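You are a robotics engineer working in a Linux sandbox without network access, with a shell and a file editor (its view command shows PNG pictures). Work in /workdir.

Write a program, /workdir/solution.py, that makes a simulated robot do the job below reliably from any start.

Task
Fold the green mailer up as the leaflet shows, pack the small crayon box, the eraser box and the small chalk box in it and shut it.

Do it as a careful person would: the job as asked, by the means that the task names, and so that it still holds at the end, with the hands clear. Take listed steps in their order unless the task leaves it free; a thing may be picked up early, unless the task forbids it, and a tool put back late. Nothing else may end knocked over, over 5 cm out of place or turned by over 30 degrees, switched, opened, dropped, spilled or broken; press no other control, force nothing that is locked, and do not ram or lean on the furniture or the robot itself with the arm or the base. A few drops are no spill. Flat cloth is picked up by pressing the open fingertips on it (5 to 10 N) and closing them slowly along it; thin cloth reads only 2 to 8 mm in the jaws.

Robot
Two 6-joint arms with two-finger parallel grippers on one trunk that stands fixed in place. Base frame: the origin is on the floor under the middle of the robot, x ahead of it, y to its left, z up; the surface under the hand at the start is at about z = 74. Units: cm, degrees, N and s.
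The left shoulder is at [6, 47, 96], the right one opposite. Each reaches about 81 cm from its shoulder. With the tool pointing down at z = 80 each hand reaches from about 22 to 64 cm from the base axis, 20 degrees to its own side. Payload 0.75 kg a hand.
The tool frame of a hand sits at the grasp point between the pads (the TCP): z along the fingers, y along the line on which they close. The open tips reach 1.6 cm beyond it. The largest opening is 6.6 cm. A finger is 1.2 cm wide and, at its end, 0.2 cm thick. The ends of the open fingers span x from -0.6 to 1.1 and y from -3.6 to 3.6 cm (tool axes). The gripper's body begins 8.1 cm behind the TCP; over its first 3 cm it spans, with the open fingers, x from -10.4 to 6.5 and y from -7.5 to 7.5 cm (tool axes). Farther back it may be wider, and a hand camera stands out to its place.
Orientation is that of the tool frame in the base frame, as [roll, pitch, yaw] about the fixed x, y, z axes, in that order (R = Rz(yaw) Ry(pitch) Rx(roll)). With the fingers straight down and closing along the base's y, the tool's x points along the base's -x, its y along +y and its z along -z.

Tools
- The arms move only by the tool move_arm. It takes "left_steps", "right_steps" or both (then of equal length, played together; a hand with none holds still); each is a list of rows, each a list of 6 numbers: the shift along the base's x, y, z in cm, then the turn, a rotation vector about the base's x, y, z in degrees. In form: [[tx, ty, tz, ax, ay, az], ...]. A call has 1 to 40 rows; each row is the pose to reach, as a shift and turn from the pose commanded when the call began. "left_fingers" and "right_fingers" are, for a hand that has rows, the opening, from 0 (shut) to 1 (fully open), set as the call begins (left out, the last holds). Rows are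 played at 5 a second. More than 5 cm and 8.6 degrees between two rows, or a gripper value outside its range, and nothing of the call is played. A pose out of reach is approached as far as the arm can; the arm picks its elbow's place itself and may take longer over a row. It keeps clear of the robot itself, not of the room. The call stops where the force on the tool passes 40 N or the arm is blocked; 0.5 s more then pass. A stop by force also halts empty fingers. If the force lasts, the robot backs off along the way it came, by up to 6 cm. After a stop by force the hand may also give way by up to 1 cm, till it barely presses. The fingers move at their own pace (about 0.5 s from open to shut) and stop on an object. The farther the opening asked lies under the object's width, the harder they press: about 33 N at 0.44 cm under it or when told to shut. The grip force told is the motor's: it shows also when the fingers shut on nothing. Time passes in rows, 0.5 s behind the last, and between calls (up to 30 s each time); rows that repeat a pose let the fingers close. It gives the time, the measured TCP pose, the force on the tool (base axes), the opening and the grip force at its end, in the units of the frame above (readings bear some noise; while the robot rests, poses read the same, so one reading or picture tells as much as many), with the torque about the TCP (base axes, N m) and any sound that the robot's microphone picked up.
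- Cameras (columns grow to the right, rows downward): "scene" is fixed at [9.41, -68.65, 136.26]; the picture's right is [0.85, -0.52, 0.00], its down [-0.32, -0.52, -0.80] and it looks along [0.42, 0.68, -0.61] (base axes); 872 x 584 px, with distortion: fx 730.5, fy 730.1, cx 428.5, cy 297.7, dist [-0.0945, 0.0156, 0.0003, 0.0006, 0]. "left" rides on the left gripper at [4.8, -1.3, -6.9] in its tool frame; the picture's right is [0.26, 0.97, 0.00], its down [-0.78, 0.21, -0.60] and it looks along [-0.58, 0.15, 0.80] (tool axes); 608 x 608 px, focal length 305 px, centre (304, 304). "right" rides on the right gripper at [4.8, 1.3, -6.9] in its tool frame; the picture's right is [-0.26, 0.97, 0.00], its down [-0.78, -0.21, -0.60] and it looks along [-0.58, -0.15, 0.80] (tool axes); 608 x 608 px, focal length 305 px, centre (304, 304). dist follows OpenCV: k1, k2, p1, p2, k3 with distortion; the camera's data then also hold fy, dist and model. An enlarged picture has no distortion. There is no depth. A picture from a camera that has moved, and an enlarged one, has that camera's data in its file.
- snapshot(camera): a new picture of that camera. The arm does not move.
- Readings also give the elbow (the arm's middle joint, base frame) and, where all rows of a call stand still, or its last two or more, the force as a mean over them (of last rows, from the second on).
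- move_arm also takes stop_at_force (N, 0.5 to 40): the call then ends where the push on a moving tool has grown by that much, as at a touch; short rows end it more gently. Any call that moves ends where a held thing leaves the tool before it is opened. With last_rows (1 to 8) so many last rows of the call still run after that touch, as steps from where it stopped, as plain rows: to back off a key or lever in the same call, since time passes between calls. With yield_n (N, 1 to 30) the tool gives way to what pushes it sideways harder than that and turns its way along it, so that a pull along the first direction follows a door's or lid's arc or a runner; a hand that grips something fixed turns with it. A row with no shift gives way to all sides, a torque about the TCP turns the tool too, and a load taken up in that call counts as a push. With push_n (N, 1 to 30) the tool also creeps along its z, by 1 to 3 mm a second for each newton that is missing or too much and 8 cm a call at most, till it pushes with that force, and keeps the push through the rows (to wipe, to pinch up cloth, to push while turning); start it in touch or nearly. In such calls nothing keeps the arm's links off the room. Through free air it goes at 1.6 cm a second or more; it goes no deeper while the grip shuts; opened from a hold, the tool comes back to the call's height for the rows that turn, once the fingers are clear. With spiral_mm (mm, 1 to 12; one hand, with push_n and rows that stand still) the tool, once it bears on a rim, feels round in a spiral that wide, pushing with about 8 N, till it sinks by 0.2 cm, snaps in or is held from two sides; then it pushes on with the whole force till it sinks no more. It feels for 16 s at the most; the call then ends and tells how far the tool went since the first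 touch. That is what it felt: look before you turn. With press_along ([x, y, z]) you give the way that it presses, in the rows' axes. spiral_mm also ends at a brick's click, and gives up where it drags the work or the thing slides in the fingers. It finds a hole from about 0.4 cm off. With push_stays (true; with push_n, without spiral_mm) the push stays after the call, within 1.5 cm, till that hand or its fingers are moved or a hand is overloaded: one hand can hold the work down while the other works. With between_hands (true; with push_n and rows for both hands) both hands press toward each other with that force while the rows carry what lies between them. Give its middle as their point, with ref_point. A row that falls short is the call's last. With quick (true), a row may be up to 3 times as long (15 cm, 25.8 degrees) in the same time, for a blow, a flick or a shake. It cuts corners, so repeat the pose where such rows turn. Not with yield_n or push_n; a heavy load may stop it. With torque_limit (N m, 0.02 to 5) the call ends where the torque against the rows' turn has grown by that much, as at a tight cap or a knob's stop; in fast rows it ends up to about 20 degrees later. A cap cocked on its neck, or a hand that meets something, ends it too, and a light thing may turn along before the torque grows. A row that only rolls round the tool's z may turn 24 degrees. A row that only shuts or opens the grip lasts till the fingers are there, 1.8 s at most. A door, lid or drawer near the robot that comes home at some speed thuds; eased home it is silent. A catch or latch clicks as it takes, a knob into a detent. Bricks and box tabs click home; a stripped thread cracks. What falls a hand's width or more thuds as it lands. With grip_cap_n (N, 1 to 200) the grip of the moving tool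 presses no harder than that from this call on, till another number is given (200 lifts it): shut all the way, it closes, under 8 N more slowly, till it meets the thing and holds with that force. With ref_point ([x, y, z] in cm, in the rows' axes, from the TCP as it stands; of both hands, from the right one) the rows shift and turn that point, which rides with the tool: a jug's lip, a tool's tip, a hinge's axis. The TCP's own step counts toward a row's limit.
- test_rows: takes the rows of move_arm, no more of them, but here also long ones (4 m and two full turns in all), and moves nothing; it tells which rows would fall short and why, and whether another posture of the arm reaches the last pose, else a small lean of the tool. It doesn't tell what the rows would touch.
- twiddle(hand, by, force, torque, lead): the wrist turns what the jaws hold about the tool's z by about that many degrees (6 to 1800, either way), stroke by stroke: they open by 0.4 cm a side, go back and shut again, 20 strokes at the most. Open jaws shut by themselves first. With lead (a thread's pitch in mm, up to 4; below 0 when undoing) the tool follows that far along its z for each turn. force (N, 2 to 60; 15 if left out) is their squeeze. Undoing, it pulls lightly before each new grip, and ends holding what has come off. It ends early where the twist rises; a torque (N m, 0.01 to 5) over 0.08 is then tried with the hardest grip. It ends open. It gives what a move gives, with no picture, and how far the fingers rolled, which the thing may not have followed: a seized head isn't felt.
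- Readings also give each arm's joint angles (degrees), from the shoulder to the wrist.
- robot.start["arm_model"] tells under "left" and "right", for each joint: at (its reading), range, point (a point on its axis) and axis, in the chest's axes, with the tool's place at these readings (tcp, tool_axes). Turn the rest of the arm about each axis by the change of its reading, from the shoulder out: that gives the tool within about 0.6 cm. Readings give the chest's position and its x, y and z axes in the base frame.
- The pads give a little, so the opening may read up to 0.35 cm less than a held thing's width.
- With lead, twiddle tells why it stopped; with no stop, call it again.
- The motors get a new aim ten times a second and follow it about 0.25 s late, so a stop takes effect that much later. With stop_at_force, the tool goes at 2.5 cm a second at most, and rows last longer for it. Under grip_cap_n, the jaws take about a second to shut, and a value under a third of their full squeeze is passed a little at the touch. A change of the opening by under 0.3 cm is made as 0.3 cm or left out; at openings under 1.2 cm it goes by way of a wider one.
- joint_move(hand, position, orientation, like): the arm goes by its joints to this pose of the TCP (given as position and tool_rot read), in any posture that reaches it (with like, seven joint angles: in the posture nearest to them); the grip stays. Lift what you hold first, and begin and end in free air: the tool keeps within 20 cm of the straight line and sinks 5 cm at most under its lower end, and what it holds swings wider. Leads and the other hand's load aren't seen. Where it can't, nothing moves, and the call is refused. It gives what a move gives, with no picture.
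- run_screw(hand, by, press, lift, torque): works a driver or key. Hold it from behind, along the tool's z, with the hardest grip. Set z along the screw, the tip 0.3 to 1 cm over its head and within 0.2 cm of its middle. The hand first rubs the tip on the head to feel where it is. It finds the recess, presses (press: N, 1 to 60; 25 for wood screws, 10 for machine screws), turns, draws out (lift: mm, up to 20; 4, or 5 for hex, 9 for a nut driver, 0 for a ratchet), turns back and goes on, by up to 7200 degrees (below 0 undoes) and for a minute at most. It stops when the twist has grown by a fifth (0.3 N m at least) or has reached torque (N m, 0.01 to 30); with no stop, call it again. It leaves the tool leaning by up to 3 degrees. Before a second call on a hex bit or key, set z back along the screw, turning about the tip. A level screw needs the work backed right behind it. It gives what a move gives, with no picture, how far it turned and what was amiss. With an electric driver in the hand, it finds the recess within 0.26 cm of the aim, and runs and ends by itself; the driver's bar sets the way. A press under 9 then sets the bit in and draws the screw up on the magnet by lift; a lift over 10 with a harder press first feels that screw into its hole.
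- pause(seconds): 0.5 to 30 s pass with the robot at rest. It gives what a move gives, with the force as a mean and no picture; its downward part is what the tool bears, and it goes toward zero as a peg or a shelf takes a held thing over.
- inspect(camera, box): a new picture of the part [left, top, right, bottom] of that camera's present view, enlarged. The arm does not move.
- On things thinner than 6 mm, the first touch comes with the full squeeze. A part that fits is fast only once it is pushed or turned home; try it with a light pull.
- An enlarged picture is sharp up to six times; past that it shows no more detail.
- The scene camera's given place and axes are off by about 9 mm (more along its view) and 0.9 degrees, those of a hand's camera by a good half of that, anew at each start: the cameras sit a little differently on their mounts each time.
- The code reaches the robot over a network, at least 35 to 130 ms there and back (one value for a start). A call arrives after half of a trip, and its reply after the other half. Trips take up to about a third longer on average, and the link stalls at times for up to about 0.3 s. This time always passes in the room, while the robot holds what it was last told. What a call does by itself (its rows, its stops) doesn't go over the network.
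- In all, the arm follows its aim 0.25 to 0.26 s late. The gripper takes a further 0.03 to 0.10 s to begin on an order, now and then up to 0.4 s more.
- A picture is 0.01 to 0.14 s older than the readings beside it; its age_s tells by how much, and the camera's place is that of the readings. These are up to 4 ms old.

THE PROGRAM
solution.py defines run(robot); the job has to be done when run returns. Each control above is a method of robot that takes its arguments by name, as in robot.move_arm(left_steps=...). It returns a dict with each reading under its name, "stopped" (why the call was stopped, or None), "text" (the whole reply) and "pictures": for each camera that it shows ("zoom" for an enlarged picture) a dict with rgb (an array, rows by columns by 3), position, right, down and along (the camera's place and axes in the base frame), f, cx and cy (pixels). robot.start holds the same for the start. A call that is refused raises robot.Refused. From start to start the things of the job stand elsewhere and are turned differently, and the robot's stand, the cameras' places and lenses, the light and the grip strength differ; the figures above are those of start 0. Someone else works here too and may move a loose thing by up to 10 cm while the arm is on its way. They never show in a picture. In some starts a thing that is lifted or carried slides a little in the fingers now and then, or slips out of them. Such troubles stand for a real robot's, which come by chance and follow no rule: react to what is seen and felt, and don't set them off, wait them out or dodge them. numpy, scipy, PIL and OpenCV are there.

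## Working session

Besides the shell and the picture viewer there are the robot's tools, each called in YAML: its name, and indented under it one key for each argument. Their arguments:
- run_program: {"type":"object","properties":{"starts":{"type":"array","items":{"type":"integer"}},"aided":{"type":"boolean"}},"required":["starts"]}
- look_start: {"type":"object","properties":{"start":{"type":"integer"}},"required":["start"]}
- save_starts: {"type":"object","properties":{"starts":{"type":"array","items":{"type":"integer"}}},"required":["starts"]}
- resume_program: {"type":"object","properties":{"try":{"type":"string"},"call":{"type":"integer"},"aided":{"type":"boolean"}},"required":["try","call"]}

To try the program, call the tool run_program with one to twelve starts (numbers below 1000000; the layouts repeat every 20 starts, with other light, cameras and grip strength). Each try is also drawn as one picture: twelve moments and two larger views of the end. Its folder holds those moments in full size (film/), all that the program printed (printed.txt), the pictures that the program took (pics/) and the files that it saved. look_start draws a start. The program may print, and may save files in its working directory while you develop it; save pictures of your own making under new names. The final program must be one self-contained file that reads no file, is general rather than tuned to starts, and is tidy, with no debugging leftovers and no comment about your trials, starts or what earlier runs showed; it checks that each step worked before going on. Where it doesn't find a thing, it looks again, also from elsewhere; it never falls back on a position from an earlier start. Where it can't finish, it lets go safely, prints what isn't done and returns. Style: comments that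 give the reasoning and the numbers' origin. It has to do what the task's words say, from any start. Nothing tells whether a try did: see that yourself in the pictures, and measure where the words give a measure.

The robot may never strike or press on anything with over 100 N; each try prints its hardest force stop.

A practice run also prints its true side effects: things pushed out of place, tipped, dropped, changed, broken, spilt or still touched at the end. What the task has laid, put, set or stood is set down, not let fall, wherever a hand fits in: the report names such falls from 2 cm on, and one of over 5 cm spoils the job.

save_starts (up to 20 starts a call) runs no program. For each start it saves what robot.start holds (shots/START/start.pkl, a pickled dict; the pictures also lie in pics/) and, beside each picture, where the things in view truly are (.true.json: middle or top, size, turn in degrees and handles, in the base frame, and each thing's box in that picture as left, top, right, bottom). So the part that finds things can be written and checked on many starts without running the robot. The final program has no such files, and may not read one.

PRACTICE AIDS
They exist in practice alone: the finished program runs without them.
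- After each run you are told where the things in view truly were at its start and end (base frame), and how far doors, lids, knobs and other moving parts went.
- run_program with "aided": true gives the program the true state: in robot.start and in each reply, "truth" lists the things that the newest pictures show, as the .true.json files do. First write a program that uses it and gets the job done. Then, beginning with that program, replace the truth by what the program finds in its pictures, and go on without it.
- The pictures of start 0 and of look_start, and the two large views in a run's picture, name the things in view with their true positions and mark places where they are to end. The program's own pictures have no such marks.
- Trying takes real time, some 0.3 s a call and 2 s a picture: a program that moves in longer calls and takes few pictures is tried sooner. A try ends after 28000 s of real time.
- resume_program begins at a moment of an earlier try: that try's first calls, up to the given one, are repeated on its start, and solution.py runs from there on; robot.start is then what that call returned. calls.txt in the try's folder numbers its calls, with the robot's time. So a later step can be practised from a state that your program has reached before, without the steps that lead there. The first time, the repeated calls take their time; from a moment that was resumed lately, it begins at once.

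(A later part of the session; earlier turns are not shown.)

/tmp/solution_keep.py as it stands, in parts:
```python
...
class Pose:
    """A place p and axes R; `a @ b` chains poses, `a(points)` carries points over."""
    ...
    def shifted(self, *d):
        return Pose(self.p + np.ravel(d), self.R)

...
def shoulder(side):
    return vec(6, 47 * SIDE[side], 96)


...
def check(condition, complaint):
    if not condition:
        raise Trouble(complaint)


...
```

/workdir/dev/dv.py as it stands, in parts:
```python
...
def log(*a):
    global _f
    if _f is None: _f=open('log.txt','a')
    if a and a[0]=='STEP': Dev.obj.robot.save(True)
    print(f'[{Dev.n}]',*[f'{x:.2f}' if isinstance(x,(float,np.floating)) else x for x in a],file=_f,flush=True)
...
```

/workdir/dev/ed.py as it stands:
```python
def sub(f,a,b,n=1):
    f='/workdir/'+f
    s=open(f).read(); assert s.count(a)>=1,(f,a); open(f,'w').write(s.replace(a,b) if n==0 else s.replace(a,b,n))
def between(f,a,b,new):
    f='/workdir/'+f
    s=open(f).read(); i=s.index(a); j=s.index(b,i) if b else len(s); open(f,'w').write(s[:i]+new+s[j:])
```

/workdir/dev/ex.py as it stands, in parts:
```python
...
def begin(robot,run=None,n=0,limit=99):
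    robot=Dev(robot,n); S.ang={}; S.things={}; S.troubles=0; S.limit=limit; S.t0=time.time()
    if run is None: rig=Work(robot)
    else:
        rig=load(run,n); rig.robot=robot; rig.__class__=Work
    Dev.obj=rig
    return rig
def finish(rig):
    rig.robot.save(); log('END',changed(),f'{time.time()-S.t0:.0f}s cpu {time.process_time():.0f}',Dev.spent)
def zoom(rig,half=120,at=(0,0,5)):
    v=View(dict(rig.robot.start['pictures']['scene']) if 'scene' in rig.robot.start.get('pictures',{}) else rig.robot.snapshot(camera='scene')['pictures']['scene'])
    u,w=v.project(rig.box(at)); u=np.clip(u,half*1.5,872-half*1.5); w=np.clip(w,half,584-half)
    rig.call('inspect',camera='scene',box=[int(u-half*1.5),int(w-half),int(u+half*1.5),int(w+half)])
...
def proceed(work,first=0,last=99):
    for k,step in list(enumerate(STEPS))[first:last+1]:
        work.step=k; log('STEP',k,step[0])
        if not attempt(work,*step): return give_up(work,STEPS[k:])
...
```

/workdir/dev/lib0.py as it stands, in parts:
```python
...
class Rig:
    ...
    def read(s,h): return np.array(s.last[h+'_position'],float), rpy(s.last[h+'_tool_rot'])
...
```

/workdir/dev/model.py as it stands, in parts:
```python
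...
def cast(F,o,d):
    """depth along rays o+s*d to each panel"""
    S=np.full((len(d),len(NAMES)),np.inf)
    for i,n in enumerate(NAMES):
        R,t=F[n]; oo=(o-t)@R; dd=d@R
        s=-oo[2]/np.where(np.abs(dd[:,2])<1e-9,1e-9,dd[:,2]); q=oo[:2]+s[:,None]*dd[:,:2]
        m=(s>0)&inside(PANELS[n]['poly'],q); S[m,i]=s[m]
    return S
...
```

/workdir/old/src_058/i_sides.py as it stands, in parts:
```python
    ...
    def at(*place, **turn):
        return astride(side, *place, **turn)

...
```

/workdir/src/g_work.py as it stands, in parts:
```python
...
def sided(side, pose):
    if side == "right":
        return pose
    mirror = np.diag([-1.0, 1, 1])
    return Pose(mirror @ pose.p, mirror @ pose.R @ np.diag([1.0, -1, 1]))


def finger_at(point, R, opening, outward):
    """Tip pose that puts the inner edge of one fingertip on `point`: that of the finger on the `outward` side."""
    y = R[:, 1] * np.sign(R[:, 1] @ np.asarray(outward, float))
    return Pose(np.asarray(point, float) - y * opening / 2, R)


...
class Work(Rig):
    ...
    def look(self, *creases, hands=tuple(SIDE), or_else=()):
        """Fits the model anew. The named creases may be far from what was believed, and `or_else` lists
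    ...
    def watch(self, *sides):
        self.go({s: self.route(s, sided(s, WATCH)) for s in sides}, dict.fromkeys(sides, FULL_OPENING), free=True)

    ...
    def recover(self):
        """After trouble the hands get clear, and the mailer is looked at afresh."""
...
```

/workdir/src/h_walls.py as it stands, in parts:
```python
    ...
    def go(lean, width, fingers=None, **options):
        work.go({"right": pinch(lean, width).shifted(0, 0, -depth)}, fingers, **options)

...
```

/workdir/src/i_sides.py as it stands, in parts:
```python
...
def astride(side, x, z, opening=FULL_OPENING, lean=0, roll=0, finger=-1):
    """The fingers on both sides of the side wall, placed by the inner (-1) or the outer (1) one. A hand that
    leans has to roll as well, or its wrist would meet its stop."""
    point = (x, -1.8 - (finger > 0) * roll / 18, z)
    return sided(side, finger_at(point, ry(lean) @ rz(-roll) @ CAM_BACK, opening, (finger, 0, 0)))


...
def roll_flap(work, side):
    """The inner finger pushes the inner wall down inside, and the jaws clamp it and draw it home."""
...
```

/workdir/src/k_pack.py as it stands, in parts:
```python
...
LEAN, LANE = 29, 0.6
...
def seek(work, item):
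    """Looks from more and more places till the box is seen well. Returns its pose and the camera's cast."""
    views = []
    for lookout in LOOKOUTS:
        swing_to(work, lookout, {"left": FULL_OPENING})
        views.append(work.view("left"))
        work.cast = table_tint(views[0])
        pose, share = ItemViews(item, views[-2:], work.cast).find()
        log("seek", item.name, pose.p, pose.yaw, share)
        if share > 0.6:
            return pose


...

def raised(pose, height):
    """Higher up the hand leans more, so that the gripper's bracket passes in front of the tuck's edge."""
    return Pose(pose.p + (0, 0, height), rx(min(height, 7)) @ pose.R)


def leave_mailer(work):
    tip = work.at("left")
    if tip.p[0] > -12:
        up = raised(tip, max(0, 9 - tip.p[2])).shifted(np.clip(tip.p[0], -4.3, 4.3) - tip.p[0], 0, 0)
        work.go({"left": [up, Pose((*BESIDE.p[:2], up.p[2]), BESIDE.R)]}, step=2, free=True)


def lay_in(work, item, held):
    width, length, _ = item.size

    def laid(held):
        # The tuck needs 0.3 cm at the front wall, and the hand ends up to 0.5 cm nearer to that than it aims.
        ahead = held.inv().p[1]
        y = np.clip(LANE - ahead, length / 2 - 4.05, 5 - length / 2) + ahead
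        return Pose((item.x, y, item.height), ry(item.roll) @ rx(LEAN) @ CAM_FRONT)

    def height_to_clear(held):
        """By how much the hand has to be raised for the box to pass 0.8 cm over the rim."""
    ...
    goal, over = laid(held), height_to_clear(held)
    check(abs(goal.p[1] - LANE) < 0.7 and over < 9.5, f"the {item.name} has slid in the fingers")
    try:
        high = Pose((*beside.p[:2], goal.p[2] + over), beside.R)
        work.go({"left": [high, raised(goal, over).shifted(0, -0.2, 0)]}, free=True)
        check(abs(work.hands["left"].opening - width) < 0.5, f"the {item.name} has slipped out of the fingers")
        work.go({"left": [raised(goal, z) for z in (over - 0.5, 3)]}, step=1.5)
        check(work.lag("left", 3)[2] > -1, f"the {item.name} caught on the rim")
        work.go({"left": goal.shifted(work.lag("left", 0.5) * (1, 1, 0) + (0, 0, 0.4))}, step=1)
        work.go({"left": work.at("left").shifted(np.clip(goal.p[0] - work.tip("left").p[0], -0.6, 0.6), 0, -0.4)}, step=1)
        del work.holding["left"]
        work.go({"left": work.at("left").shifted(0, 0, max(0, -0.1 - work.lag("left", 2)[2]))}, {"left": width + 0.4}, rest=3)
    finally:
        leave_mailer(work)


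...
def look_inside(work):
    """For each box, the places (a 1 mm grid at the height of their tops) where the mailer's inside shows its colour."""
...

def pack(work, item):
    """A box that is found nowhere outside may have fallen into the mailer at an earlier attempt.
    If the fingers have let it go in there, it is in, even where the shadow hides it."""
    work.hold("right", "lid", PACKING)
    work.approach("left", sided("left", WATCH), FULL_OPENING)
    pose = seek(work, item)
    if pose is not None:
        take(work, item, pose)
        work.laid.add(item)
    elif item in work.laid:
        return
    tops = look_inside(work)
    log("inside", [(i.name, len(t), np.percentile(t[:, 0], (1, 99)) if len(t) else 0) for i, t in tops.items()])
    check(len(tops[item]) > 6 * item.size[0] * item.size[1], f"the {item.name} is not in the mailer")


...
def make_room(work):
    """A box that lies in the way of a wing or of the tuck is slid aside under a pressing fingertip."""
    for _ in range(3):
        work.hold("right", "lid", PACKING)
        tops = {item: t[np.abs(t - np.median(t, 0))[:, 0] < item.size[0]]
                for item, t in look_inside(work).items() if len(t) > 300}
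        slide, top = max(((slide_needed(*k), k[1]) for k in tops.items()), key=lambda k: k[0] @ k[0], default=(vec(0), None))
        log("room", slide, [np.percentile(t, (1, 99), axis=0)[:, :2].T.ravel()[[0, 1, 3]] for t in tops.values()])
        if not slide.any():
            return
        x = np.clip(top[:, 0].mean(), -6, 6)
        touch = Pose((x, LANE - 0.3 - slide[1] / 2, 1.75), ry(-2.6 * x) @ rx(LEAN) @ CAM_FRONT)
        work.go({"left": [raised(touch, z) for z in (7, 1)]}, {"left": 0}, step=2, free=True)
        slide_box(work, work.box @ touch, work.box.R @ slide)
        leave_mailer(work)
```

```bash
cd /workdir; cat > /tmp/e.py <<'EOF'
from ed import *
sub('src/i_sides.py','''    leans has to roll as well, or its wrist would meet its stop."""
    point = (x, -1.8 - (finger > 0) * roll / 18, z)
    return sided(side, finger_at(point, ry(lean) @ rz(-roll) @ CAM_BACK, opening, (finger, 0, 0)))''',
'''    leans has to roll as well, or its wrist would meet its stop. Tipped to the front by 4 degrees,
    it keeps its camera 1 cm off the edge of the lid's wing."""
    point = (x, -1.8 - (finger > 0) * roll / 18, z)
    return sided(side, finger_at(point, rx(4) @ ry(lean) @ rz(-roll) @ CAM_BACK, opening, (finger, 0, 0)))''')
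sub('src/k_pack.py','''    """Looks from more and more places till the box is seen well. Returns its pose and the camera's cast."""''',
'''    """Looks from more and more places till the box is seen well, and returns its pose.
    Beyond the arm's reach stand other things of like colours."""''')
sub('src/k_pack.py','''        if share > 0.6:
            return pose
''','''        if share > 0.6 and np.linalg.norm(pose.p - shoulder("left")) < 85:
            return pose
''')
sub('src/k_pack.py','''def lay_in(work, item, held):
    width, length, _ = item.size
''','''def set_down(work, item, goal):
    """From 3 cm over `goal` the hand lowers the box, making up for what the arm trails, and lets it go."""
    work.go({"left": goal.shifted(work.lag("left", 0.5) * (1, 1, 0) + (0, 0, 0.4))}, step=1)
    work.go({"left": work.at("left").shifted(np.clip(goal.p[0] - work.tip("left").p[0], -0.6, 0.6), 0, -0.4)}, step=1)
    work.holding.pop("left", None)
    work.go({"left": work.at("left").shifted(0, 0, max(0, -0.1 - work.lag("left", 2)[2]))}, {"left": item.size[0] + 0.4}, rest=3)


def lay_in(work, item, held):
    width, length, _ = item.size
''')
sub('src/k_pack.py','''        work.go({"left": goal.shifted(work.lag("left", 0.5) * (1, 1, 0) + (0, 0, 0.4))}, step=1)
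        work.go({"left": work.at("left").shifted(np.clip(goal.p[0] - work.tip("left").p[0], -0.6, 0.6), 0, -0.4)}, step=1)
        del work.holding["left"]
        work.go({"left": work.at("left").shifted(0, 0, max(0, -0.1 - work.lag("left", 2)[2]))}, {"left": width + 0.4}, rest=3)
    finally:
        leave_mailer(work)
''','''        set_down(work, item, goal)
    finally:
        leave_mailer(work)
''')
sub('src/k_pack.py','''def pack(work, item):''','''def lay_anew(work, item):
    """A box that has slipped and fallen into the mailer is taken up and set down in its place,
    if it lies so that a finger fits on each side of it."""
    lane = {other: top[np.abs(top[:, 1] - LANE) < 0.6, 0] for other, top in look_inside(work).items()}
    own, others = lane.pop(item), np.concatenate([*lane.values(), (-8.4, 8.4)])
    left, right = np.percentile(own, (1, 99)) if len(own) > 100 else (-9, 9)
    log("anew", left, right, len(own), others.min(), others.max())
    if right - left > 5.4 or np.any((left - 0.9 < others) & (others < right + 0.9)):
        return
    x, hand = (left + right) / 2, work.hands["left"]
    tip, goal = in_lane(x, LANE, 0.9, -2.6 * x), in_lane(item.x, LANE, item.height - 0.1, item.roll)
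    try:
        work.go({"left": [raised(tip, z) for z in (7, 2)]}, {"left": right - left + 1.2}, step=2, free=True)
        work.go({"left": tip}, step=1)
        work.go({"left": tip}, {"left": 0}, rest=5, grip_cap_n=15)
        check(abs(hand.opening - item.size[0]) < 0.5, f"the fingers missed the {item.name}")
        work.go({"left": [raised(tip, 3), raised(goal, 3)]}, step=1.5, free=True)
        set_down(work, item, goal)
    finally:
        if abs(hand.opening - item.size[0]) > 0.5:
            work.go({"left": work.at("left")}, {"left": hand.opening + 0.6}, rest=3)
        leave_mailer(work)


def pack(work, item):''')
sub('src/k_pack.py','''    elif item in work.laid:
        return
''','''    elif item in work.laid:
        return
    else:
        lay_anew(work, item)
''')
sub('src/k_pack.py','''        return Pose((item.x, y, item.height), ry(item.roll) @ rx(LEAN) @ CAM_FRONT)
''','''        return in_lane(item.x, y, item.height, item.roll)
''')
sub('src/k_pack.py','''        touch = Pose((x, LANE - 0.3 - slide[1] / 2, 1.75), ry(-2.6 * x) @ rx(LEAN) @ CAM_FRONT)
''','''        touch = in_lane(x, LANE - 0.3 - slide[1] / 2, 1.75, -2.6 * x)
''')
sub('src/k_pack.py','''def raised(pose, height):''','''def in_lane(x, y, z, roll):
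    return Pose((x, y, z), ry(roll) @ rx(LEAN) @ CAM_FRONT)


def raised(pose, height):''')
EOF
dev/py /tmp/e.py; cat > solution.py <<'EOF'
import sys; sys.path.insert(0,'/workdir/dev')
from ex import *
def run(robot):
    work=begin(robot,'109_start233',343,limit=0)
    try:
        roll_flap(work,"left"); work.watch("left"); work.look("front","outerL","topL","innerL")
    except SystemExit: pass
    finally: finish(work)
EOF
```

```text
(no output)
```

resume_program:
  try: "109_start233"
  call: 343
  aided: true

```text
start 233: the program ran to its end; ended at 652 s after 12 calls; force stops 0; side effects: kit mailer lid is still touched; kit mailer right dust is still touched; picture: runs/112_start233/film.png
truly, at the start (base frame, cm): green mailer middle [31.6, -14.7, 74.1], turned -111.0 degrees; small crayon box middle [39.5, 16.8, 75.2], turned 119.0 degrees; green mailer inside top [32.0, -14.9, 74.3], turned -111.0 degrees; eraser box middle [47.3, 20.6, 75.2], turned 119.0 degrees; small chalk box middle [54.5, 24.1, 75.2], turned 119.0 degrees; green mailer left front ear middle [28.2, -1.4, 74.1], turned to -0.0 degrees (shut 90.0, open 0.0); green mailer front wall middle [24.1, -11.9, 74.1], turned to 0.0 degrees (shut 90.0, open 0.0); green mailer left outer wall middle [36.0, -3.3, 74.1], turned to -0.0 degrees (shut 90.0, open 0.0); green mailer left inner wall middle [38.2, 2.7, 74.1], turned to -0.0 degrees (shut 90.0, open 0.0); green mailer left wall top middle [37.1, -0.2, 74.1], turned to -0.0 degrees (shut 90.0, open 0.0); supply tray middle [47.3, 20.6, 74.5], turned 116.0 degrees; green mailer left back ear middle [43.0, -7.0, 74.1], turned to 0.0 degrees (shut 90.0, open 0.0); green mailer back wall middle [39.2,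 -17.6, 74.1], turned to -0.0 degrees (shut 90.0, open 0.0); green mailer right front ear middle [20.2, -22.4, 74.1], turned to -0.0 degrees (shut 90.0, open 0.0); green mailer right outer wall middle [27.3, -26.2, 74.1], turned to -0.0 degrees (shut 90.0, open 0.0); green mailer right wall top middle [26.1, -29.2, 74.1], turned to -0.0 degrees (shut 90.0, open 0.0)
truly, at the end (base frame, cm): green mailer middle [34.1, -10.4, 74.2], turned -90.0 degrees; small crayon box middle [39.5, 16.8, 75.2], turned 119.0 degrees; green mailer inside top [34.5, -10.4, 74.3], turned -90.0 degrees; eraser box middle [47.3, 20.6, 75.2], turned 119.0 degrees; small chalk box middle [54.5, 24.1, 75.2], turned 119.0 degrees; green mailer right lid wing middle [39.0, -20.7, 85.0], turned to 0.3 degrees (shut 90.0, open 0.0); green mailer right wall top middle [34.0, -19.4, 79.9], turned to 93.8 degrees (shut 90.0, open 0.0); green mailer right back ear middle [36.9, -19.4, 76.9], turned to 89.4 degrees (shut 90.0, open 0.0); green mailer right inner wall middle [34.0, -19.0, 77.1], turned to 85.5 degrees (shut 90.0, open 0.0); green mailer right outer wall middle [34.0, -19.7, 77.1], turned to 89.5 degrees (shut 90.0, open 0.0); green mailer lid middle [39.0, -10.4, 84.9], turned to 2.6 degrees (shut 90.0, open 0.0); green mailer right front ear middle [31.1, -19.4, 76.9], turned to 89.4 degrees (shut 90.0, open 0.0); green mailer back wall middle [39.2, -10.4, 77.1], turned to 89.7 degrees (shut 90.0, open 0.0); green mailer tuck flap middle [38.7, -10.4, 92.5], turned to -0.0 degrees (shut 90.0, open 0.0); green mailer left lid wing middle [39.1, -0.1, 85.0], turned to 0.2 degrees (shut 90.0, open 0.0); green mailer front wall middle [28.9, -10.4, 77.0], turned to 89.3 degrees (shut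 90.0, open 0.0)
truly, parts that move: green mailer left front ear turns from 90 (shut) to 0 (open) degrees: -0 at the start, -0 to 90 on the way, 89.4 at the end; green mailer front wall turns from 90 (shut) to 0 (open) degrees: 0 at the start, 0 to 89.3 on the way, 89.3 at the end; green mailer left outer wall turns from 90 (shut) to 0 (open) degrees: -0 at the start, -0 to 90.4 on the way, 89.5 at the end; green mailer left inner wall turns from 90 (shut) to 0 (open) degrees: -0 at the start, -0 to 110.2 on the way, 96.3 at the end; green mailer left wall top turns from 90 (shut) to 0 (open) degrees: -0 at the start, -0 to 99.3 on the way, 82.9 at the end; green mailer left back ear turns from 90 (shut) to 0 (open) degrees: 0 at the start, 0 to 0 on the way, 0 at the end; green mailer back wall turns from 90 (shut) to 0 (open) degrees: -0 at the start, -0 to 89.7 on the way, 89.7 at the end; green mailer right front ear turns from 90 (shut) to 0 (open) degrees: -0 at the start, -0 to 89.4 on the way, 89.4 at the end
```

```bash
cd /workdir; cat runs/112_start233/log.txt | cut -c1-200; sed -n '366,373p' runs/109_start229/calls.txt
```

```text
[344] lay_over:113  back=89 lid=3 outerL=49 topL=49 earFR=89 earBR=89 outerR=90 topR=94 innerR=85 mailer(33.9,-10.2,74.2,-90,0) crayon(39.5,16.8,75.2,119,0) eraser(47.3,20.6,75.2,119,0) chalk(54.5,24.
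[345] lay_over:115 l e[0.5 0.2 0.9] F[4. 2. 1.] w6.59 earFL=90 outerL=87 topL=87 innerL=6
[346] roll_flap:161 l e[0.2 0.  0.4] F[-5. -3.  3.] w3.9 front=89 topL=98 innerL=44
[347] STOPPED stopped in row 4 (left hand): the held thing left the tool; the commanded pose is now the measured one
[348] roll_flap:162 l e[0.  0.2 0.4] F[-8. -2.  5.] w2.72 outerL=90 innerL=59
[349] clamp:134 l e[-0.1  0.3  1. ] F[-2. -2.  8.] w0.88 topL=70 innerL=110
[350] NOTE heard: click
[350] draw_down:146 l e[-0.1  0.5  0.9] F[-5. -3. 14.] w0.94 topL=83 innerL=97
[351] roll_flap:165 l e[-0.2 -0.1 -0.4] F[ 7.  4. -2.] w3.15 
[355] LOOK run:6 2 375 0.95  moved [ 0.1 -0. ] -0 off [ 0.48 -0.1 ] -0.7 {'front': (92, 89), 'topR': (82, 94), 'innerR': (94, 86)}
[355] END  62s cpu 1 {'move_arm': array([10.  , 59.33]), 'snapshot': array([2.  , 2.43])}
366 671.3 s move_arm
367 675.2 s move_arm
368 675.3 s snapshot
369 678.2 s move_arm
370 681.6 s move_arm
371 682.5 s move_arm
372 683.7 s move_arm
373 685.5 s move_arm
```

```bash
cd /workdir; sed -i 's/point = (x, -1.8 - (finger > 0)/point = (x, -2.1 - (finger > 0)/' src/i_sides.py; cat > solution.py <<'EOF'
import sys; sys.path.insert(0,'/workdir/dev')
from ex import *
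def run(robot):
    work=begin(robot,'109_start229',371,limit=2)
    try:
        work.recover(); proceed(work,7,7); zoom(work,60)
    except SystemExit: pass
    finally: finish(work)
EOF
ls runs/109_start229/st | sort -n | sed -n '/^36[5-9]/p;/^37[0-3]/p'
```

```text
365.pkl
366.pkl
368.pkl
369.pkl
370.pkl
371.pkl
372.pkl
```

resume_program:
  try: "109_start229"
  call: 371
  aided: true

```text
start 229: the program ran to its end; ended at 764 s after 47 calls; force stops 0; side effects: kit mailer lid is still touched; kit mailer right dust is still touched; picture: runs/113_start229/film.png
truly, at the start (base frame, cm): green mailer middle [41.2, -10.6, 74.1], turned -123.0 degrees; small crayon box middle [38.6, 18.7, 75.2], turned 101.0 degrees; green mailer inside top [41.6, -10.8, 74.3], turned -123.0 degrees; eraser box middle [47.1, 19.9, 75.2], turned 101.0 degrees; small chalk box middle [55.0, 20.9, 75.2], turned 101.0 degrees; green mailer right front ear middle [28.4, -15.6, 74.1], turned to -0.0 degrees (shut 90.0, open 0.0); green mailer front wall middle [34.5, -6.1, 74.1], turned to 0.0 degrees (shut 90.0, open 0.0); green mailer right outer wall middle [34.5, -20.8, 74.1], turned to -0.0 degrees (shut 90.0, open 0.0); supply tray middle [47.1, 19.9, 74.5], turned 98.0 degrees; green mailer right wall top middle [32.7, -23.5, 74.1], turned to -0.0 degrees (shut 90.0, open 0.0); green mailer right inner wall middle [31.0, -26.1, 74.1], turned to -0.0 degrees (shut 90.0, open 0.0); green mailer right back ear middle [41.6, -24.3, 74.1], turned to 0.0 degrees (shut 90.0, open 0.0); green mailer back wall middle [48.0, -15.0, 74.1], turned to -0.0 degrees (shut 90.0, open 0.0); green mailer left front ear middle [40.8, 3.2, 74.1], turned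 to -0.0 degrees (shut 90.0, open 0.0); green mailer left outer wall middle [48.0, -0.3, 74.1], turned to -0.0 degrees (shut 90.0, open 0.0); green mailer right lid wing middle [48.9, -28.0, 74.1], turned to 0.0 degrees (shut 90.0, open 0.0)
truly, at the end (base frame, cm): green mailer middle [33.4, -8.9, 74.1], turned -108.0 degrees; small crayon box middle [38.6, 18.7, 75.2], turned 101.0 degrees; green mailer inside top [33.8, -9.0, 74.3], turned -108.0 degrees; eraser box middle [31.1, -13.4, 75.1], turned 162.0 degrees; small chalk box middle [55.0, 20.9, 75.2], turned 101.0 degrees; green mailer right lid wing middle [35.0, -20.2, 85.0], turned to 0.2 degrees (shut 90.0, open 0.0); green mailer right wall top middle [30.7, -17.5, 79.9], turned to 94.0 degrees (shut 90.0, open 0.0); green mailer right inner wall middle [30.8, -17.1, 77.1], turned to 85.3 degrees (shut 90.0, open 0.0); green mailer right outer wall middle [30.6, -17.8, 77.1], turned to 89.5 degrees (shut 90.0, open 0.0); green mailer lid middle [38.1, -10.4, 84.9], turned to 1.2 degrees (shut 90.0, open 0.0); green mailer right front ear middle [27.9, -16.6, 76.9], turned to 89.4 degrees (shut 90.0, open 0.0); green mailer back wall middle [38.3, -10.4, 77.1], turned to 90.7 degrees (shut 90.0, open 0.0); green mailer tuck flap middle [37.9, -10.3, 92.5], turned to -0.0 degrees (shut 90.0, open 0.0); green mailer left wall top middle [36.1, -0.3, 79.9], turned to 94.0 degrees (shut 90.0, open 0.0); green mailer left lid wing middle [41.2, -0.5, 85.0], turned to 0.5 degrees (shut 90.0, open 0.0); green mailer left front ear middle [33.3, 0.6, 76.9], turned to 89.4 degrees (shut 90.0, open 0.0)
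truly, parts that move: green mailer right front ear turns from 90 (shut) to 0 (open) degrees: -0 at the start, -13.1 to 149 on the way, 89.4 at the end; green mailer front wall turns from 90 (shut) to 0 (open) degrees: 0 at the start, 0 to 142.7 on the way, 89.6 at the end; green mailer right outer wall turns from 90 (shut) to 0 (open) degrees: -0 at the start, -0 to 90.4 on the way, 89.5 at the end; green mailer right wall top turns from 90 (shut) to 0 (open) degrees: -0 at the start, -0 to 96.5 on the way, 94 at the end; green mailer right inner wall turns from 90 (shut) to 0 (open) degrees: -0 at the start, -0 to 109.6 on the way, 85.3 at the end; green mailer right back ear turns from 90 (shut) to 0 (open) degrees: 0 at the start, -21.8 to 134.5 on the way, 89.4 at the end; green mailer back wall turns from 90 (shut) to 0 (open) degrees: -0 at the start, -0.1 to 139.5 on the way, 90.7 at the end; green mailer left front ear turns from 90 (shut) to 0 (open) degrees: -0 at the start, -13.1 to 151.7 on the way, 89.4 at the end
```

```bash
cd /workdir; cat runs/113_start229/log.txt | cut -c1-200
```

```text
[372] open_and_leave:108 r e[-0.  -0.1 -0. ] F[ 1. -1.  1.] w2.49 back=90 topL=94 earFR=89 earBR=89 outerR=90 topR=94 innerR=85 mailer(33.1,-9.2,74.1,-107,0) crayon(38.6,18.7,75.2,101,0) eraser(33.3,-
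[373] open_and_leave:109  earFL=89 outerL=90 innerL=85
[374] LOOK recover:169 1 234 0.96  moved [0.2 0. ] 1 off [ 0.39 -0.02] 0.7 {'earFL': (82, 89), 'topR': (83, 94), 'innerR': (93, 85)}
[375] watch:103  earBL=89
[378] LOOK recover:171 3 796 0.98  moved [-0.2 -0.3] -0 off [0.15 0.26] 0.3 {'earFL': (82, 89), 'earBL': (79, 89), 'topL': (79, 94), 'innerL': (95, 85), 'earFR': (82, 89), 'earBR': (76, 89), 'topR': (
[378] STEP 7 pack the eraser box
[382] LOOK hold:129 3 754 0.93  moved [-0.   0.1] 0 off [0.27 0.24] 0.5 {'topL': (78, 94), 'innerL': (95, 85), 'earFR': (82, 89), 'earBR': (75, 89), 'topR': (79, 94), 'innerR': (94, 85)}
[383] hold:131  front=90
[384] shut_on_card:113 r e[-0.1  0.1  0.1] F[ 2. -1.  3.] w0.17 
[385] hold:139 r e[-0.2  0.2  0.4] F[ 2. -0.  7.] w0.17 
[388] LOOK pack:245 2 488 0.98  moved [-0.3  0.2] -1 off [0.25 0.26] -0.1 {'topL': (78, 94), 'earFR': (81, 89), 'earBR': (75, 89), 'topR': (79, 94), 'innerR': (94, 85)}
[390] seek eraser box [54.5  21.5  74.14] 30.00 0.00
[392] seek eraser box [38.5  20.5  74.14] 10.00 0.00
[394] seek eraser box [38.5  20.5  74.14] 10.00 0.00
[396] seek eraser box [38.5  20.5  74.14] 10.00 0.00
[398] seek eraser box [ 56.69 -52.63  74.74] 22.46 0.83
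[400] seek eraser box [ 56.08 -51.54  74.46] 39.30 0.54
[404] anew -6.00 -1.96 459 -8.40 8.40
[406] lay_anew:230 l e[ 0.1 -0.1  0. ] F[-5. -5.  1.] w5.4 
[407] lay_anew:231 l e[ 0.3 -0.1  0. ] F[-3. -3.  1.] w4.24 eraser(33.6,-5.2,75.1,162,180)
[408] lay_anew:233  eraser(31.1,-13.0,78.5,163,157)
[409] set_down:142 l e[-0.  -0.  -0.1] F[-5. -4.  1.] w4.24 eraser(31.2,-13.1,75.9,162,157)
[410] set_down:143 l e[0.1 0.  0.2] F[-7. -5.  3.] w4.24 
[411] set_down:145 l e[0.3 0.1 0.3] F[ 4.  2. -3.] w4.64 eraser(31.1,-13.4,75.1,162,180)
[416] inside [('eraser box', 1894, array([2.5, 6.9])), ('chalk box', 0, 0), ('crayon box', 0, 0)]
[418] END  161s cpu 6 {'move_arm': array([ 28.  , 136.36]), 'snapshot': array([18.  , 18.53]), 'inspect': array([1.  , 1.31])}
```

```bash
cd /workdir; cat > /tmp/e.py <<'EOF'
from ed import *
sub('src/k_pack.py','''    x, hand = (left + right) / 2, work.hands["left"]
    tip, goal = in_lane(x, LANE, 0.9, -2.6 * x), in_lane(item.x, LANE, item.height - 0.1, item.roll)
    try:
        work.go({"left": [raised(tip, z) for z in (7, 2)]}, {"left": right - left + 1.2}, step=2, free=True)
        work.go({"left": tip}, step=1)
        work.go({"left": tip}, {"left": 0}, rest=5, grip_cap_n=15)
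        check(abs(hand.opening - item.size[0]) < 0.5, f"the fingers missed the {item.name}")
        work.go({"left": [raised(tip, 3), raised(goal, 3)]}, step=1.5, free=True)
        set_down(work, item, goal)
    finally:
        if abs(hand.opening - item.size[0]) > 0.5:
            work.go({"left": work.at("left")}, {"left": hand.opening + 0.6}, rest=3)
        leave_mailer(work)
''','''    x, opening = (left + right) / 2, right - left + 1.2
    tip, goal = in_lane(x, LANE, 0.9, -2.6 * x), in_lane(item.x, LANE, item.height - 0.1, item.roll)
    work.go({"left": [raised(tip, z) for z in (7, 2)]}, {"left": opening}, step=2, free=True)
    work.go({"left": tip}, step=1)
    work.go({"left": tip}, {"left": 0}, rest=5, grip_cap_n=15)
    if abs(work.hands["left"].opening - item.size[0]) < 0.5:
        work.go({"left": [raised(tip, 3), raised(goal, 3)]}, step=1.5, free=True)
        set_down(work, item, goal)
    else:
        work.go({"left": tip}, {"left": opening}, rest=3)
    leave_mailer(work)
''')
EOF
dev/py /tmp/e.py; python3 dev/build.py; cp solution.py old/solution_114.py; cp -r src old/src_114; wc solution.py; python3 -c "import ast;ast.parse(open('solution.py').read())"; grep -nE "log\(|note\(|stop_here|truth|open\(|pickle|start [0-9]|run [0-9]|trial" solution.py; sed -n 1,60p solution.py
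```

```text
unused ['run']
undefined []
twice set()
2082 lines; long: []
  2081  13441 101664 solution.py
277:        self.tint = np.log((soft[..., ::2] + 12) / (soft[..., 1:2] + 12))
284:        self.green = np.where(dark[..., 0], np.maximum(self.green, np.log(green / np.maximum(red, blue)) - 0.1), self.green)
"""Folds a roll-end mailer as its leaflet shows, packs three small boxes in it and shuts it.

The mailer is modelled as rigid panels on creases, and that model is fitted to the green outline in the
cameras' pictures before and after each fold. The flat blank also serves as a gauge for the arms' and the
cameras' errors. Creases spring back, so each one is folded beyond its angle and held till it has set.
"""
import re
from collections import namedtuple
from contextlib import suppress
from copy import copy
from itertools import product

import cv2
import numpy as np
from scipy.ndimage import binary_opening, map_coordinates
from scipy.optimize import least_squares, minimize

# ----------------------------------------------------------------------------------------------
# Poses (cm, degrees) and the arms' kinematics
# ----------------------------------------------------------------------------------------------

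TABLE = 74.0
SIDE = {"left": 1, "right": -1}
OTHER = {"left": "right", "right": "left"}
FULL_OPENING = 6.6


def vec(*x):
    return np.array(x, float)


def unit(v):
    v = np.asarray(v, float)
    return v / (np.linalg.norm(v) + 1e-12)


def rot(v):
    return cv2.Rodrigues(np.radians(np.asarray(v, float)))[0]


def rotvec(R):
    """Rotation vector in degrees (OpenCV's own rounds small turns to nothing)."""
    v = vec(R[2, 1] - R[1, 2], R[0, 2] - R[2, 0], R[1, 0] - R[0, 1]) / 2
    s, c = np.linalg.norm(v), (np.trace(R) - 1) / 2
    if c < -0.99:
        return np.degrees(cv2.Rodrigues(R)[0].ravel())
    return np.degrees(v * (np.arctan2(s, c) / s if s > 1e-9 else 1.0))


def rx(a):
    return rot([a, 0, 0])


def ry(a):
    return rot([0, a, 0])


def rz(a):
    return rot([0, 0, a])
```

run_program:
  starts: [300,303,305,306,308,309,310,311,312,313,315,319]

```text
start 300: the program ran to its end; ended at 1049 s after 542 calls; force stops 0; side effects: none; picture: runs/114_start300/film.png
truly, at the start (base frame, cm): green mailer middle [36.0, -18.8, 74.1], turned -99.0 degrees; small crayon box middle [46.8, 13.6, 75.2], turned -129.0 degrees; green mailer inside top [36.4, -18.8, 74.3], turned -99.0 degrees; eraser box middle [40.3, 19.3, 75.2], turned -129.0 degrees; small chalk box middle [34.4, 24.6, 75.2], turned -129.0 degrees; supply tray middle [40.3, 19.3, 74.5], turned -132.0 degrees; green mailer left inner wall middle [38.8, -0.3, 74.1], turned to -0.0 degrees (shut 90.0, open 0.0); green mailer front wall middle [28.0, -17.5, 74.1], turned to 0.0 degrees (shut 90.0, open 0.0); green mailer left front ear middle [29.9, -6.4, 74.1], turned to -0.0 degrees (shut 90.0, open 0.0); green mailer left wall top middle [38.3, -3.4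, 74.1], turned to -0.0 degrees (shut 90.0, open 0.0); green mailer left outer wall middle [37.8, -6.6, 74.1], turned to -0.0 degrees (shut 90.0, open 0.0); green mailer back wall middle [43.9, -20.0, 74.1], turned to -0.0 degrees (shut 90.0, open 0.0); green mailer right front ear middle [26.5, -28.7, 74.1], turned to -0.0 degrees (shut 90.0, open 0.0); green mailer left back ear middle [45.5, -8.8, 74.1], turned to 0.0 degrees (shut 90.0, open 0.0); green mailer right outer wall middle [34.1, -30.9, 74.1], turned to -0.0 degrees (shut 90.0, open 0.0); green mailer right back ear middle [42.1, -31.1, 74.1], turned to 0.0 degrees (shut 90.0, open 0.0)
truly, at the end (base frame, cm): green mailer right wall top middle [36.5, -18.7, 79.9], turned to 93.3 degrees (shut 90.0, open 0.0); green mailer left wall top middle [30.5, -1.6, 79.9], turned to 93.8 degrees (shut 90.0, open 0.0); green mailer right outer wall middle [36.6, -19.0, 77.1], turned to 89.5 degrees (shut 90.0, open 0.0); green mailer left outer wall middle [30.4, -1.3, 77.1], turned to 89.5 degrees (shut 90.0, open 0.0); green mailer right lid wing middle [36.3, -17.9, 77.6], turned to 89.2 degrees (shut 90.0, open 0.0); green mailer right inner wall middle [36.4, -18.3, 77.1], turned to 86.0 degrees (shut 90.0, open 0.0); green mailer left inner wall middle [30.6, -2.0, 77.1], turned to 85.4 degrees (shut 90.0, open 0.0); green mailer left lid wing middle [30.9, -2.5, 77.6], turned to 92.2 degrees (shut 90.0, open 0.0); supply tray middle [40.3, 19.3, 74.5], turned -132.0 degrees; green mailer lid middle [33.5, -10.1, 79.7], turned to 91.5 degrees (shut 90.0, open 0.0); green mailer front wall middle [28.6, -11.9, 77.0], turned to 89.2 degrees (shut 90.0, open 0.0); green mailer back wall middle [38.3, -8.5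, 77.1], turned to 91.2 degrees (shut 90.0, open 0.0); day cup middle [46.0, -57.4, 75.5], turned -90.0 degrees; day cup middle [53.0, -55.3, 75.5], turned -90.0 degrees; timer battery middle [61.0, -56.7, 76.9], turned -90.0 degrees; day cup middle [53.0, -62.5, 75.5], turned -90.0 degrees
truly, parts that move: green mailer left inner wall turns from 90 (shut) to 0 (open) degrees: -0 at the start, -0.1 to 110.6 on the way, 85.4 at the end; green mailer front wall turns from 90 (shut) to 0 (open) degrees: 0 at the start, 0 to 142.5 on the way, 89.2 at the end; green mailer left front ear turns from 90 (shut) to 0 (open) degrees: -0 at the start, -12.5 to 149.1 on the way, 89.4 at the end; green mailer left wall top turns from 90 (shut) to 0 (open) degrees: -0 at the start, -0 to 99.5 on the way, 93.8 at the end; green mailer left outer wall turns from 90 (shut) to 0 (open) degrees: -0 at the start, -0 to 90.5 on the way, 89.5 at the end; green mailer back wall turns from 90 (shut) to 0 (open) degrees: -0 at the start, -0.1 to 138.5 on the way, 91.2 at the end; green mailer right front ear turns from 90 (shut) to 0 (open) degrees: -0 at the start, -12.5 to 152.6 on the way, 89.4 at the end; green mailer left back ear turns from 90 (shut) to 0 (open) degrees: 0 at the start, -1.1 to 132.9 on the way, 89.4 at the end
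Trouble at 'pack the eraser box': stopped in row 5 (left hand): the held thing left the tool; the commanded pose is now the measured one
The mailer is folded, packed and shut.

start 303: the program ran to its end; ended at 1036 s after 541 calls; force stops 0; side effects: none; picture: runs/114_start303/film.png
truly, at the start (base frame, cm): green mailer middle [36.9, -20.0, 74.1], turned -102.0 degrees; small crayon box middle [51.8, 23.3, 75.2], turned -27.0 degrees; green mailer inside top [37.3, -20.1, 74.3], turned -102.0 degrees; eraser box middle [47.4, 15.9, 75.2], turned -27.0 degrees; small chalk box middle [43.4, 8.9, 75.2], turned -27.0 degrees; green mailer left inner wall middle [40.7, -1.8, 74.1], turned to -0.0 degrees (shut 90.0, open 0.0); supply tray middle [47.4, 15.9, 74.5], turned -30.0 degrees; green mailer front wall middle [29.1, -18.4, 74.1], turned to 0.0 degrees (shut 90.0, open 0.0); green mailer left wall top middle [40.0, -4.9, 74.1], turned to -0.0 degrees (shut 90.0, open 0.0); green mailer left front ear middle [31.4, -7.5, 74.1], turned to -0.0 degrees (shut 90.0, open 0.0); green mailer left outer wall middle [39.4, -8.0, 74.1], turned to -0.0 degrees (shut 90.0, open 0.0); green mailer right front ear middle [27.0, -29.5, 74.1], turned to -0.0 degrees (shut 90.0, open 0.0); green mailer back wall middle [44.9, -21.7, 74.1], turned to -0.0 degrees (shut 90.0, open 0.0); green mailer right outer wall middle [34.5, -32.0, 74.1], turned to -0.0 degrees (shut 90.0, open 0.0); green mailer right wall top middle [33.9, -35.2, 74.1], turned to -0.0 degrees (shut 90.0, open 0.0); green mailer left back ear middle [46.9, -10.6, 74.1], turned to 0.0 degrees (shut 90.0, open 0.0)
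truly, at the end (base frame, cm): green mailer right wall top middle [36.2, -19.3, 79.9], turned to 93.8 degrees (shut 90.0, open 0.0); green mailer left wall top middle [30.7, -2.1, 79.9], turned to 93.8 degrees (shut 90.0, open 0.0); green mailer right outer wall middle [36.3, -19.6, 77.1], turned to 89.5 degrees (shut 90.0, open 0.0); green mailer left outer wall middle [30.6, -1.8, 77.1], turned to 89.5 degrees (shut 90.0, open 0.0); green mailer right inner wall middle [36.1, -18.9, 77.1], turned to 85.5 degrees (shut 90.0, open 0.0); green mailer right lid wing middle [36.0, -18.3, 77.6], turned to 93.2 degrees (shut 90.0, open 0.0); green mailer left inner wall middle [30.8, -2.5, 77.1], turned to 85.5 degrees (shut 90.0, open 0.0); green mailer left lid wing middle [31.0, -2.9, 77.6], turned to 91.6 degrees (shut 90.0, open 0.0); green mailer lid middle [33.4, -10.7, 79.7], turned to 91.3 degrees (shut 90.0, open 0.0); green mailer front wall middle [28.5, -12.3, 77.0], turned to 89.1 degrees (shut 90.0, open 0.0); green mailer back wall middle [38.3, -9.1, 77.1], turned to 91.3 degrees (shut 90.0, open 0.0); supply tray middle [47.4, 16.1, 74.5], turned -30.0 degrees; day cup middle [51.0, -62.4, 75.5], turned -90.0 degrees; day cup middle [58.0, -60.3, 75.5], turned -90.0 degrees; mailer leaflet middle [76.8, -23.3, 87.3], turned -95.0 degrees; timer battery middle [66.0, -61.7, 76.9], turned -90.0 degrees
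truly, parts that move: green mailer left inner wall turns from 90 (shut) to 0 (open) degrees: -0 at the start, -0.1 to 108.9 on the way, 85.5 at the end; green mailer front wall turns from 90 (shut) to 0 (open) degrees: 0 at the start, 0 to 142.6 on the way, 89.1 at the end; green mailer left wall top turns from 90 (shut) to 0 (open) degrees: -0 at the start, -0 to 99.5 on the way, 93.8 at the end; green mailer left front ear turns from 90 (shut) to 0 (open) degrees: -0 at the start, -12.9 to 153.4 on the way, 89.4 at the end; green mailer left outer wall turns from 90 (shut) to 0 (open) degrees: -0 at the start, -0 to 90.5 on the way, 89.5 at the end; green mailer right front ear turns from 90 (shut) to 0 (open) degrees: -0 at the start, -12.9 to 150.6 on the way, 89.4 at the end; green mailer back wall turns from 90 (shut) to 0 (open) degrees: -0 at the start, -0.1 to 138.9 on the way, 91.3 at the end; green mailer right outer wall turns from 90 (shut) to 0 (open) degrees: -0 at the start, -0 to 90.4 on the way, 89.5 at the end
The mailer is folded, packed and shut.

start 305: the program ran to its end; ended at 971 s after 494 calls; force stops 0; side effects: none; picture: runs/114_start305/film.png
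truly, at the start (base frame, cm): green mailer middle [39.0, -13.7, 74.1], turned -60.0 degrees; small crayon box middle [53.8, 33.5, 75.2], turned -33.0 degrees; green mailer inside top [39.3, -13.5, 74.3], turned -60.0 degrees; eraser box middle [48.7, 26.5, 75.2], turned -33.0 degrees; small chalk box middle [44.0, 20.1, 75.2], turned -33.0 degrees; green mailer front wall middle [32.0, -17.8, 74.1], turned to 0.0 degrees (shut 90.0, open 0.0); green mailer back wall middle [45.9, -9.6, 74.1], turned to -0.0 degrees (shut 90.0, open 0.0); green mailer right outer wall middle [45.2, -24.3, 74.1], turned to -0.0 degrees (shut 90.0, open 0.0); green mailer right front ear middle [37.8, -27.4, 74.1], turned to -0.0 degrees (shut 90.0, open 0.0); green mailer right back ear middle [51.5, -19.4, 74.1], turned to 0.0 degrees (shut 90.0, open 0.0); green mailer left outer wall middle [32.8, -3.1, 74.1], turned to -0.0 degrees (shut 90.0, open 0.0); green mailer right wall top middle [46.8, -27.0, 74.1], turned to -0.0 degrees (shut 90.0, open 0.0); green mailer left front ear middle [26.5, -8.0, 74.1], turned to -0.0 degrees (shut 90.0, open 0.0); green mailer left back ear middle [40.1, 0.0, 74.1], turned to 0.0 degrees (shut 90.0, open 0.0); green mailer lid middle [52.7, -5.6, 74.1], turned to -0.0 degrees (shut 90.0, open 0.0); green mailer left wall top middle [31.1, -0.3, 74.1], turned to -0.0 degrees (shut 90.0, open 0.0)
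truly, at the end (base frame, cm): green mailer right wall top middle [37.1, -19.0, 79.9], turned to 93.5 degrees (shut 90.0, open 0.0); green mailer left wall top middle [31.2, -1.9, 79.9], turned to 94.0 degrees (shut 90.0, open 0.0); green mailer right outer wall middle [37.2, -19.3, 77.1], turned to 89.5 degrees (shut 90.0, open 0.0); green mailer left outer wall middle [31.1, -1.6, 77.1], turned to 89.5 degrees (shut 90.0, open 0.0); green mailer right lid wing middle [36.9, -18.2, 77.6], turned to 89.8 degrees (shut 90.0, open 0.0); green mailer right inner wall middle [37.0, -18.6, 77.1], turned to 85.7 degrees (shut 90.0, open 0.0); green mailer left inner wall middle [31.3, -2.3, 77.1], turned to 85.3 degrees (shut 90.0, open 0.0); green mailer left lid wing middle [31.6, -2.7, 77.6], turned to 91.3 degrees (shut 90.0, open 0.0); green mailer lid middle [34.2, -10.4, 79.7], turned to 91.4 degrees (shut 90.0, open 0.0); green mailer tuck flap middle [29.5, -12.0, 76.9], turned to 88.2 degrees (shut 90.0, open 0.0); green mailer front wall middle [29.2, -12.1, 77.0], turned to 89.1 degrees (shut 90.0, open 0.0); green mailer back wall middle [38.9, -8.8, 77.1], turned to 91.3 degrees (shut 90.0, open 0.0); day cup middle [46.0, -52.4, 75.5], turned -90.0 degrees; day cup middle [53.0, -50.3, 75.5], turned -90.0 degrees; supply tray middle [48.7, 26.5, 74.5], turned -36.0 degrees; timer battery middle [61.0, -51.7, 76.9], turned -90.0 degrees
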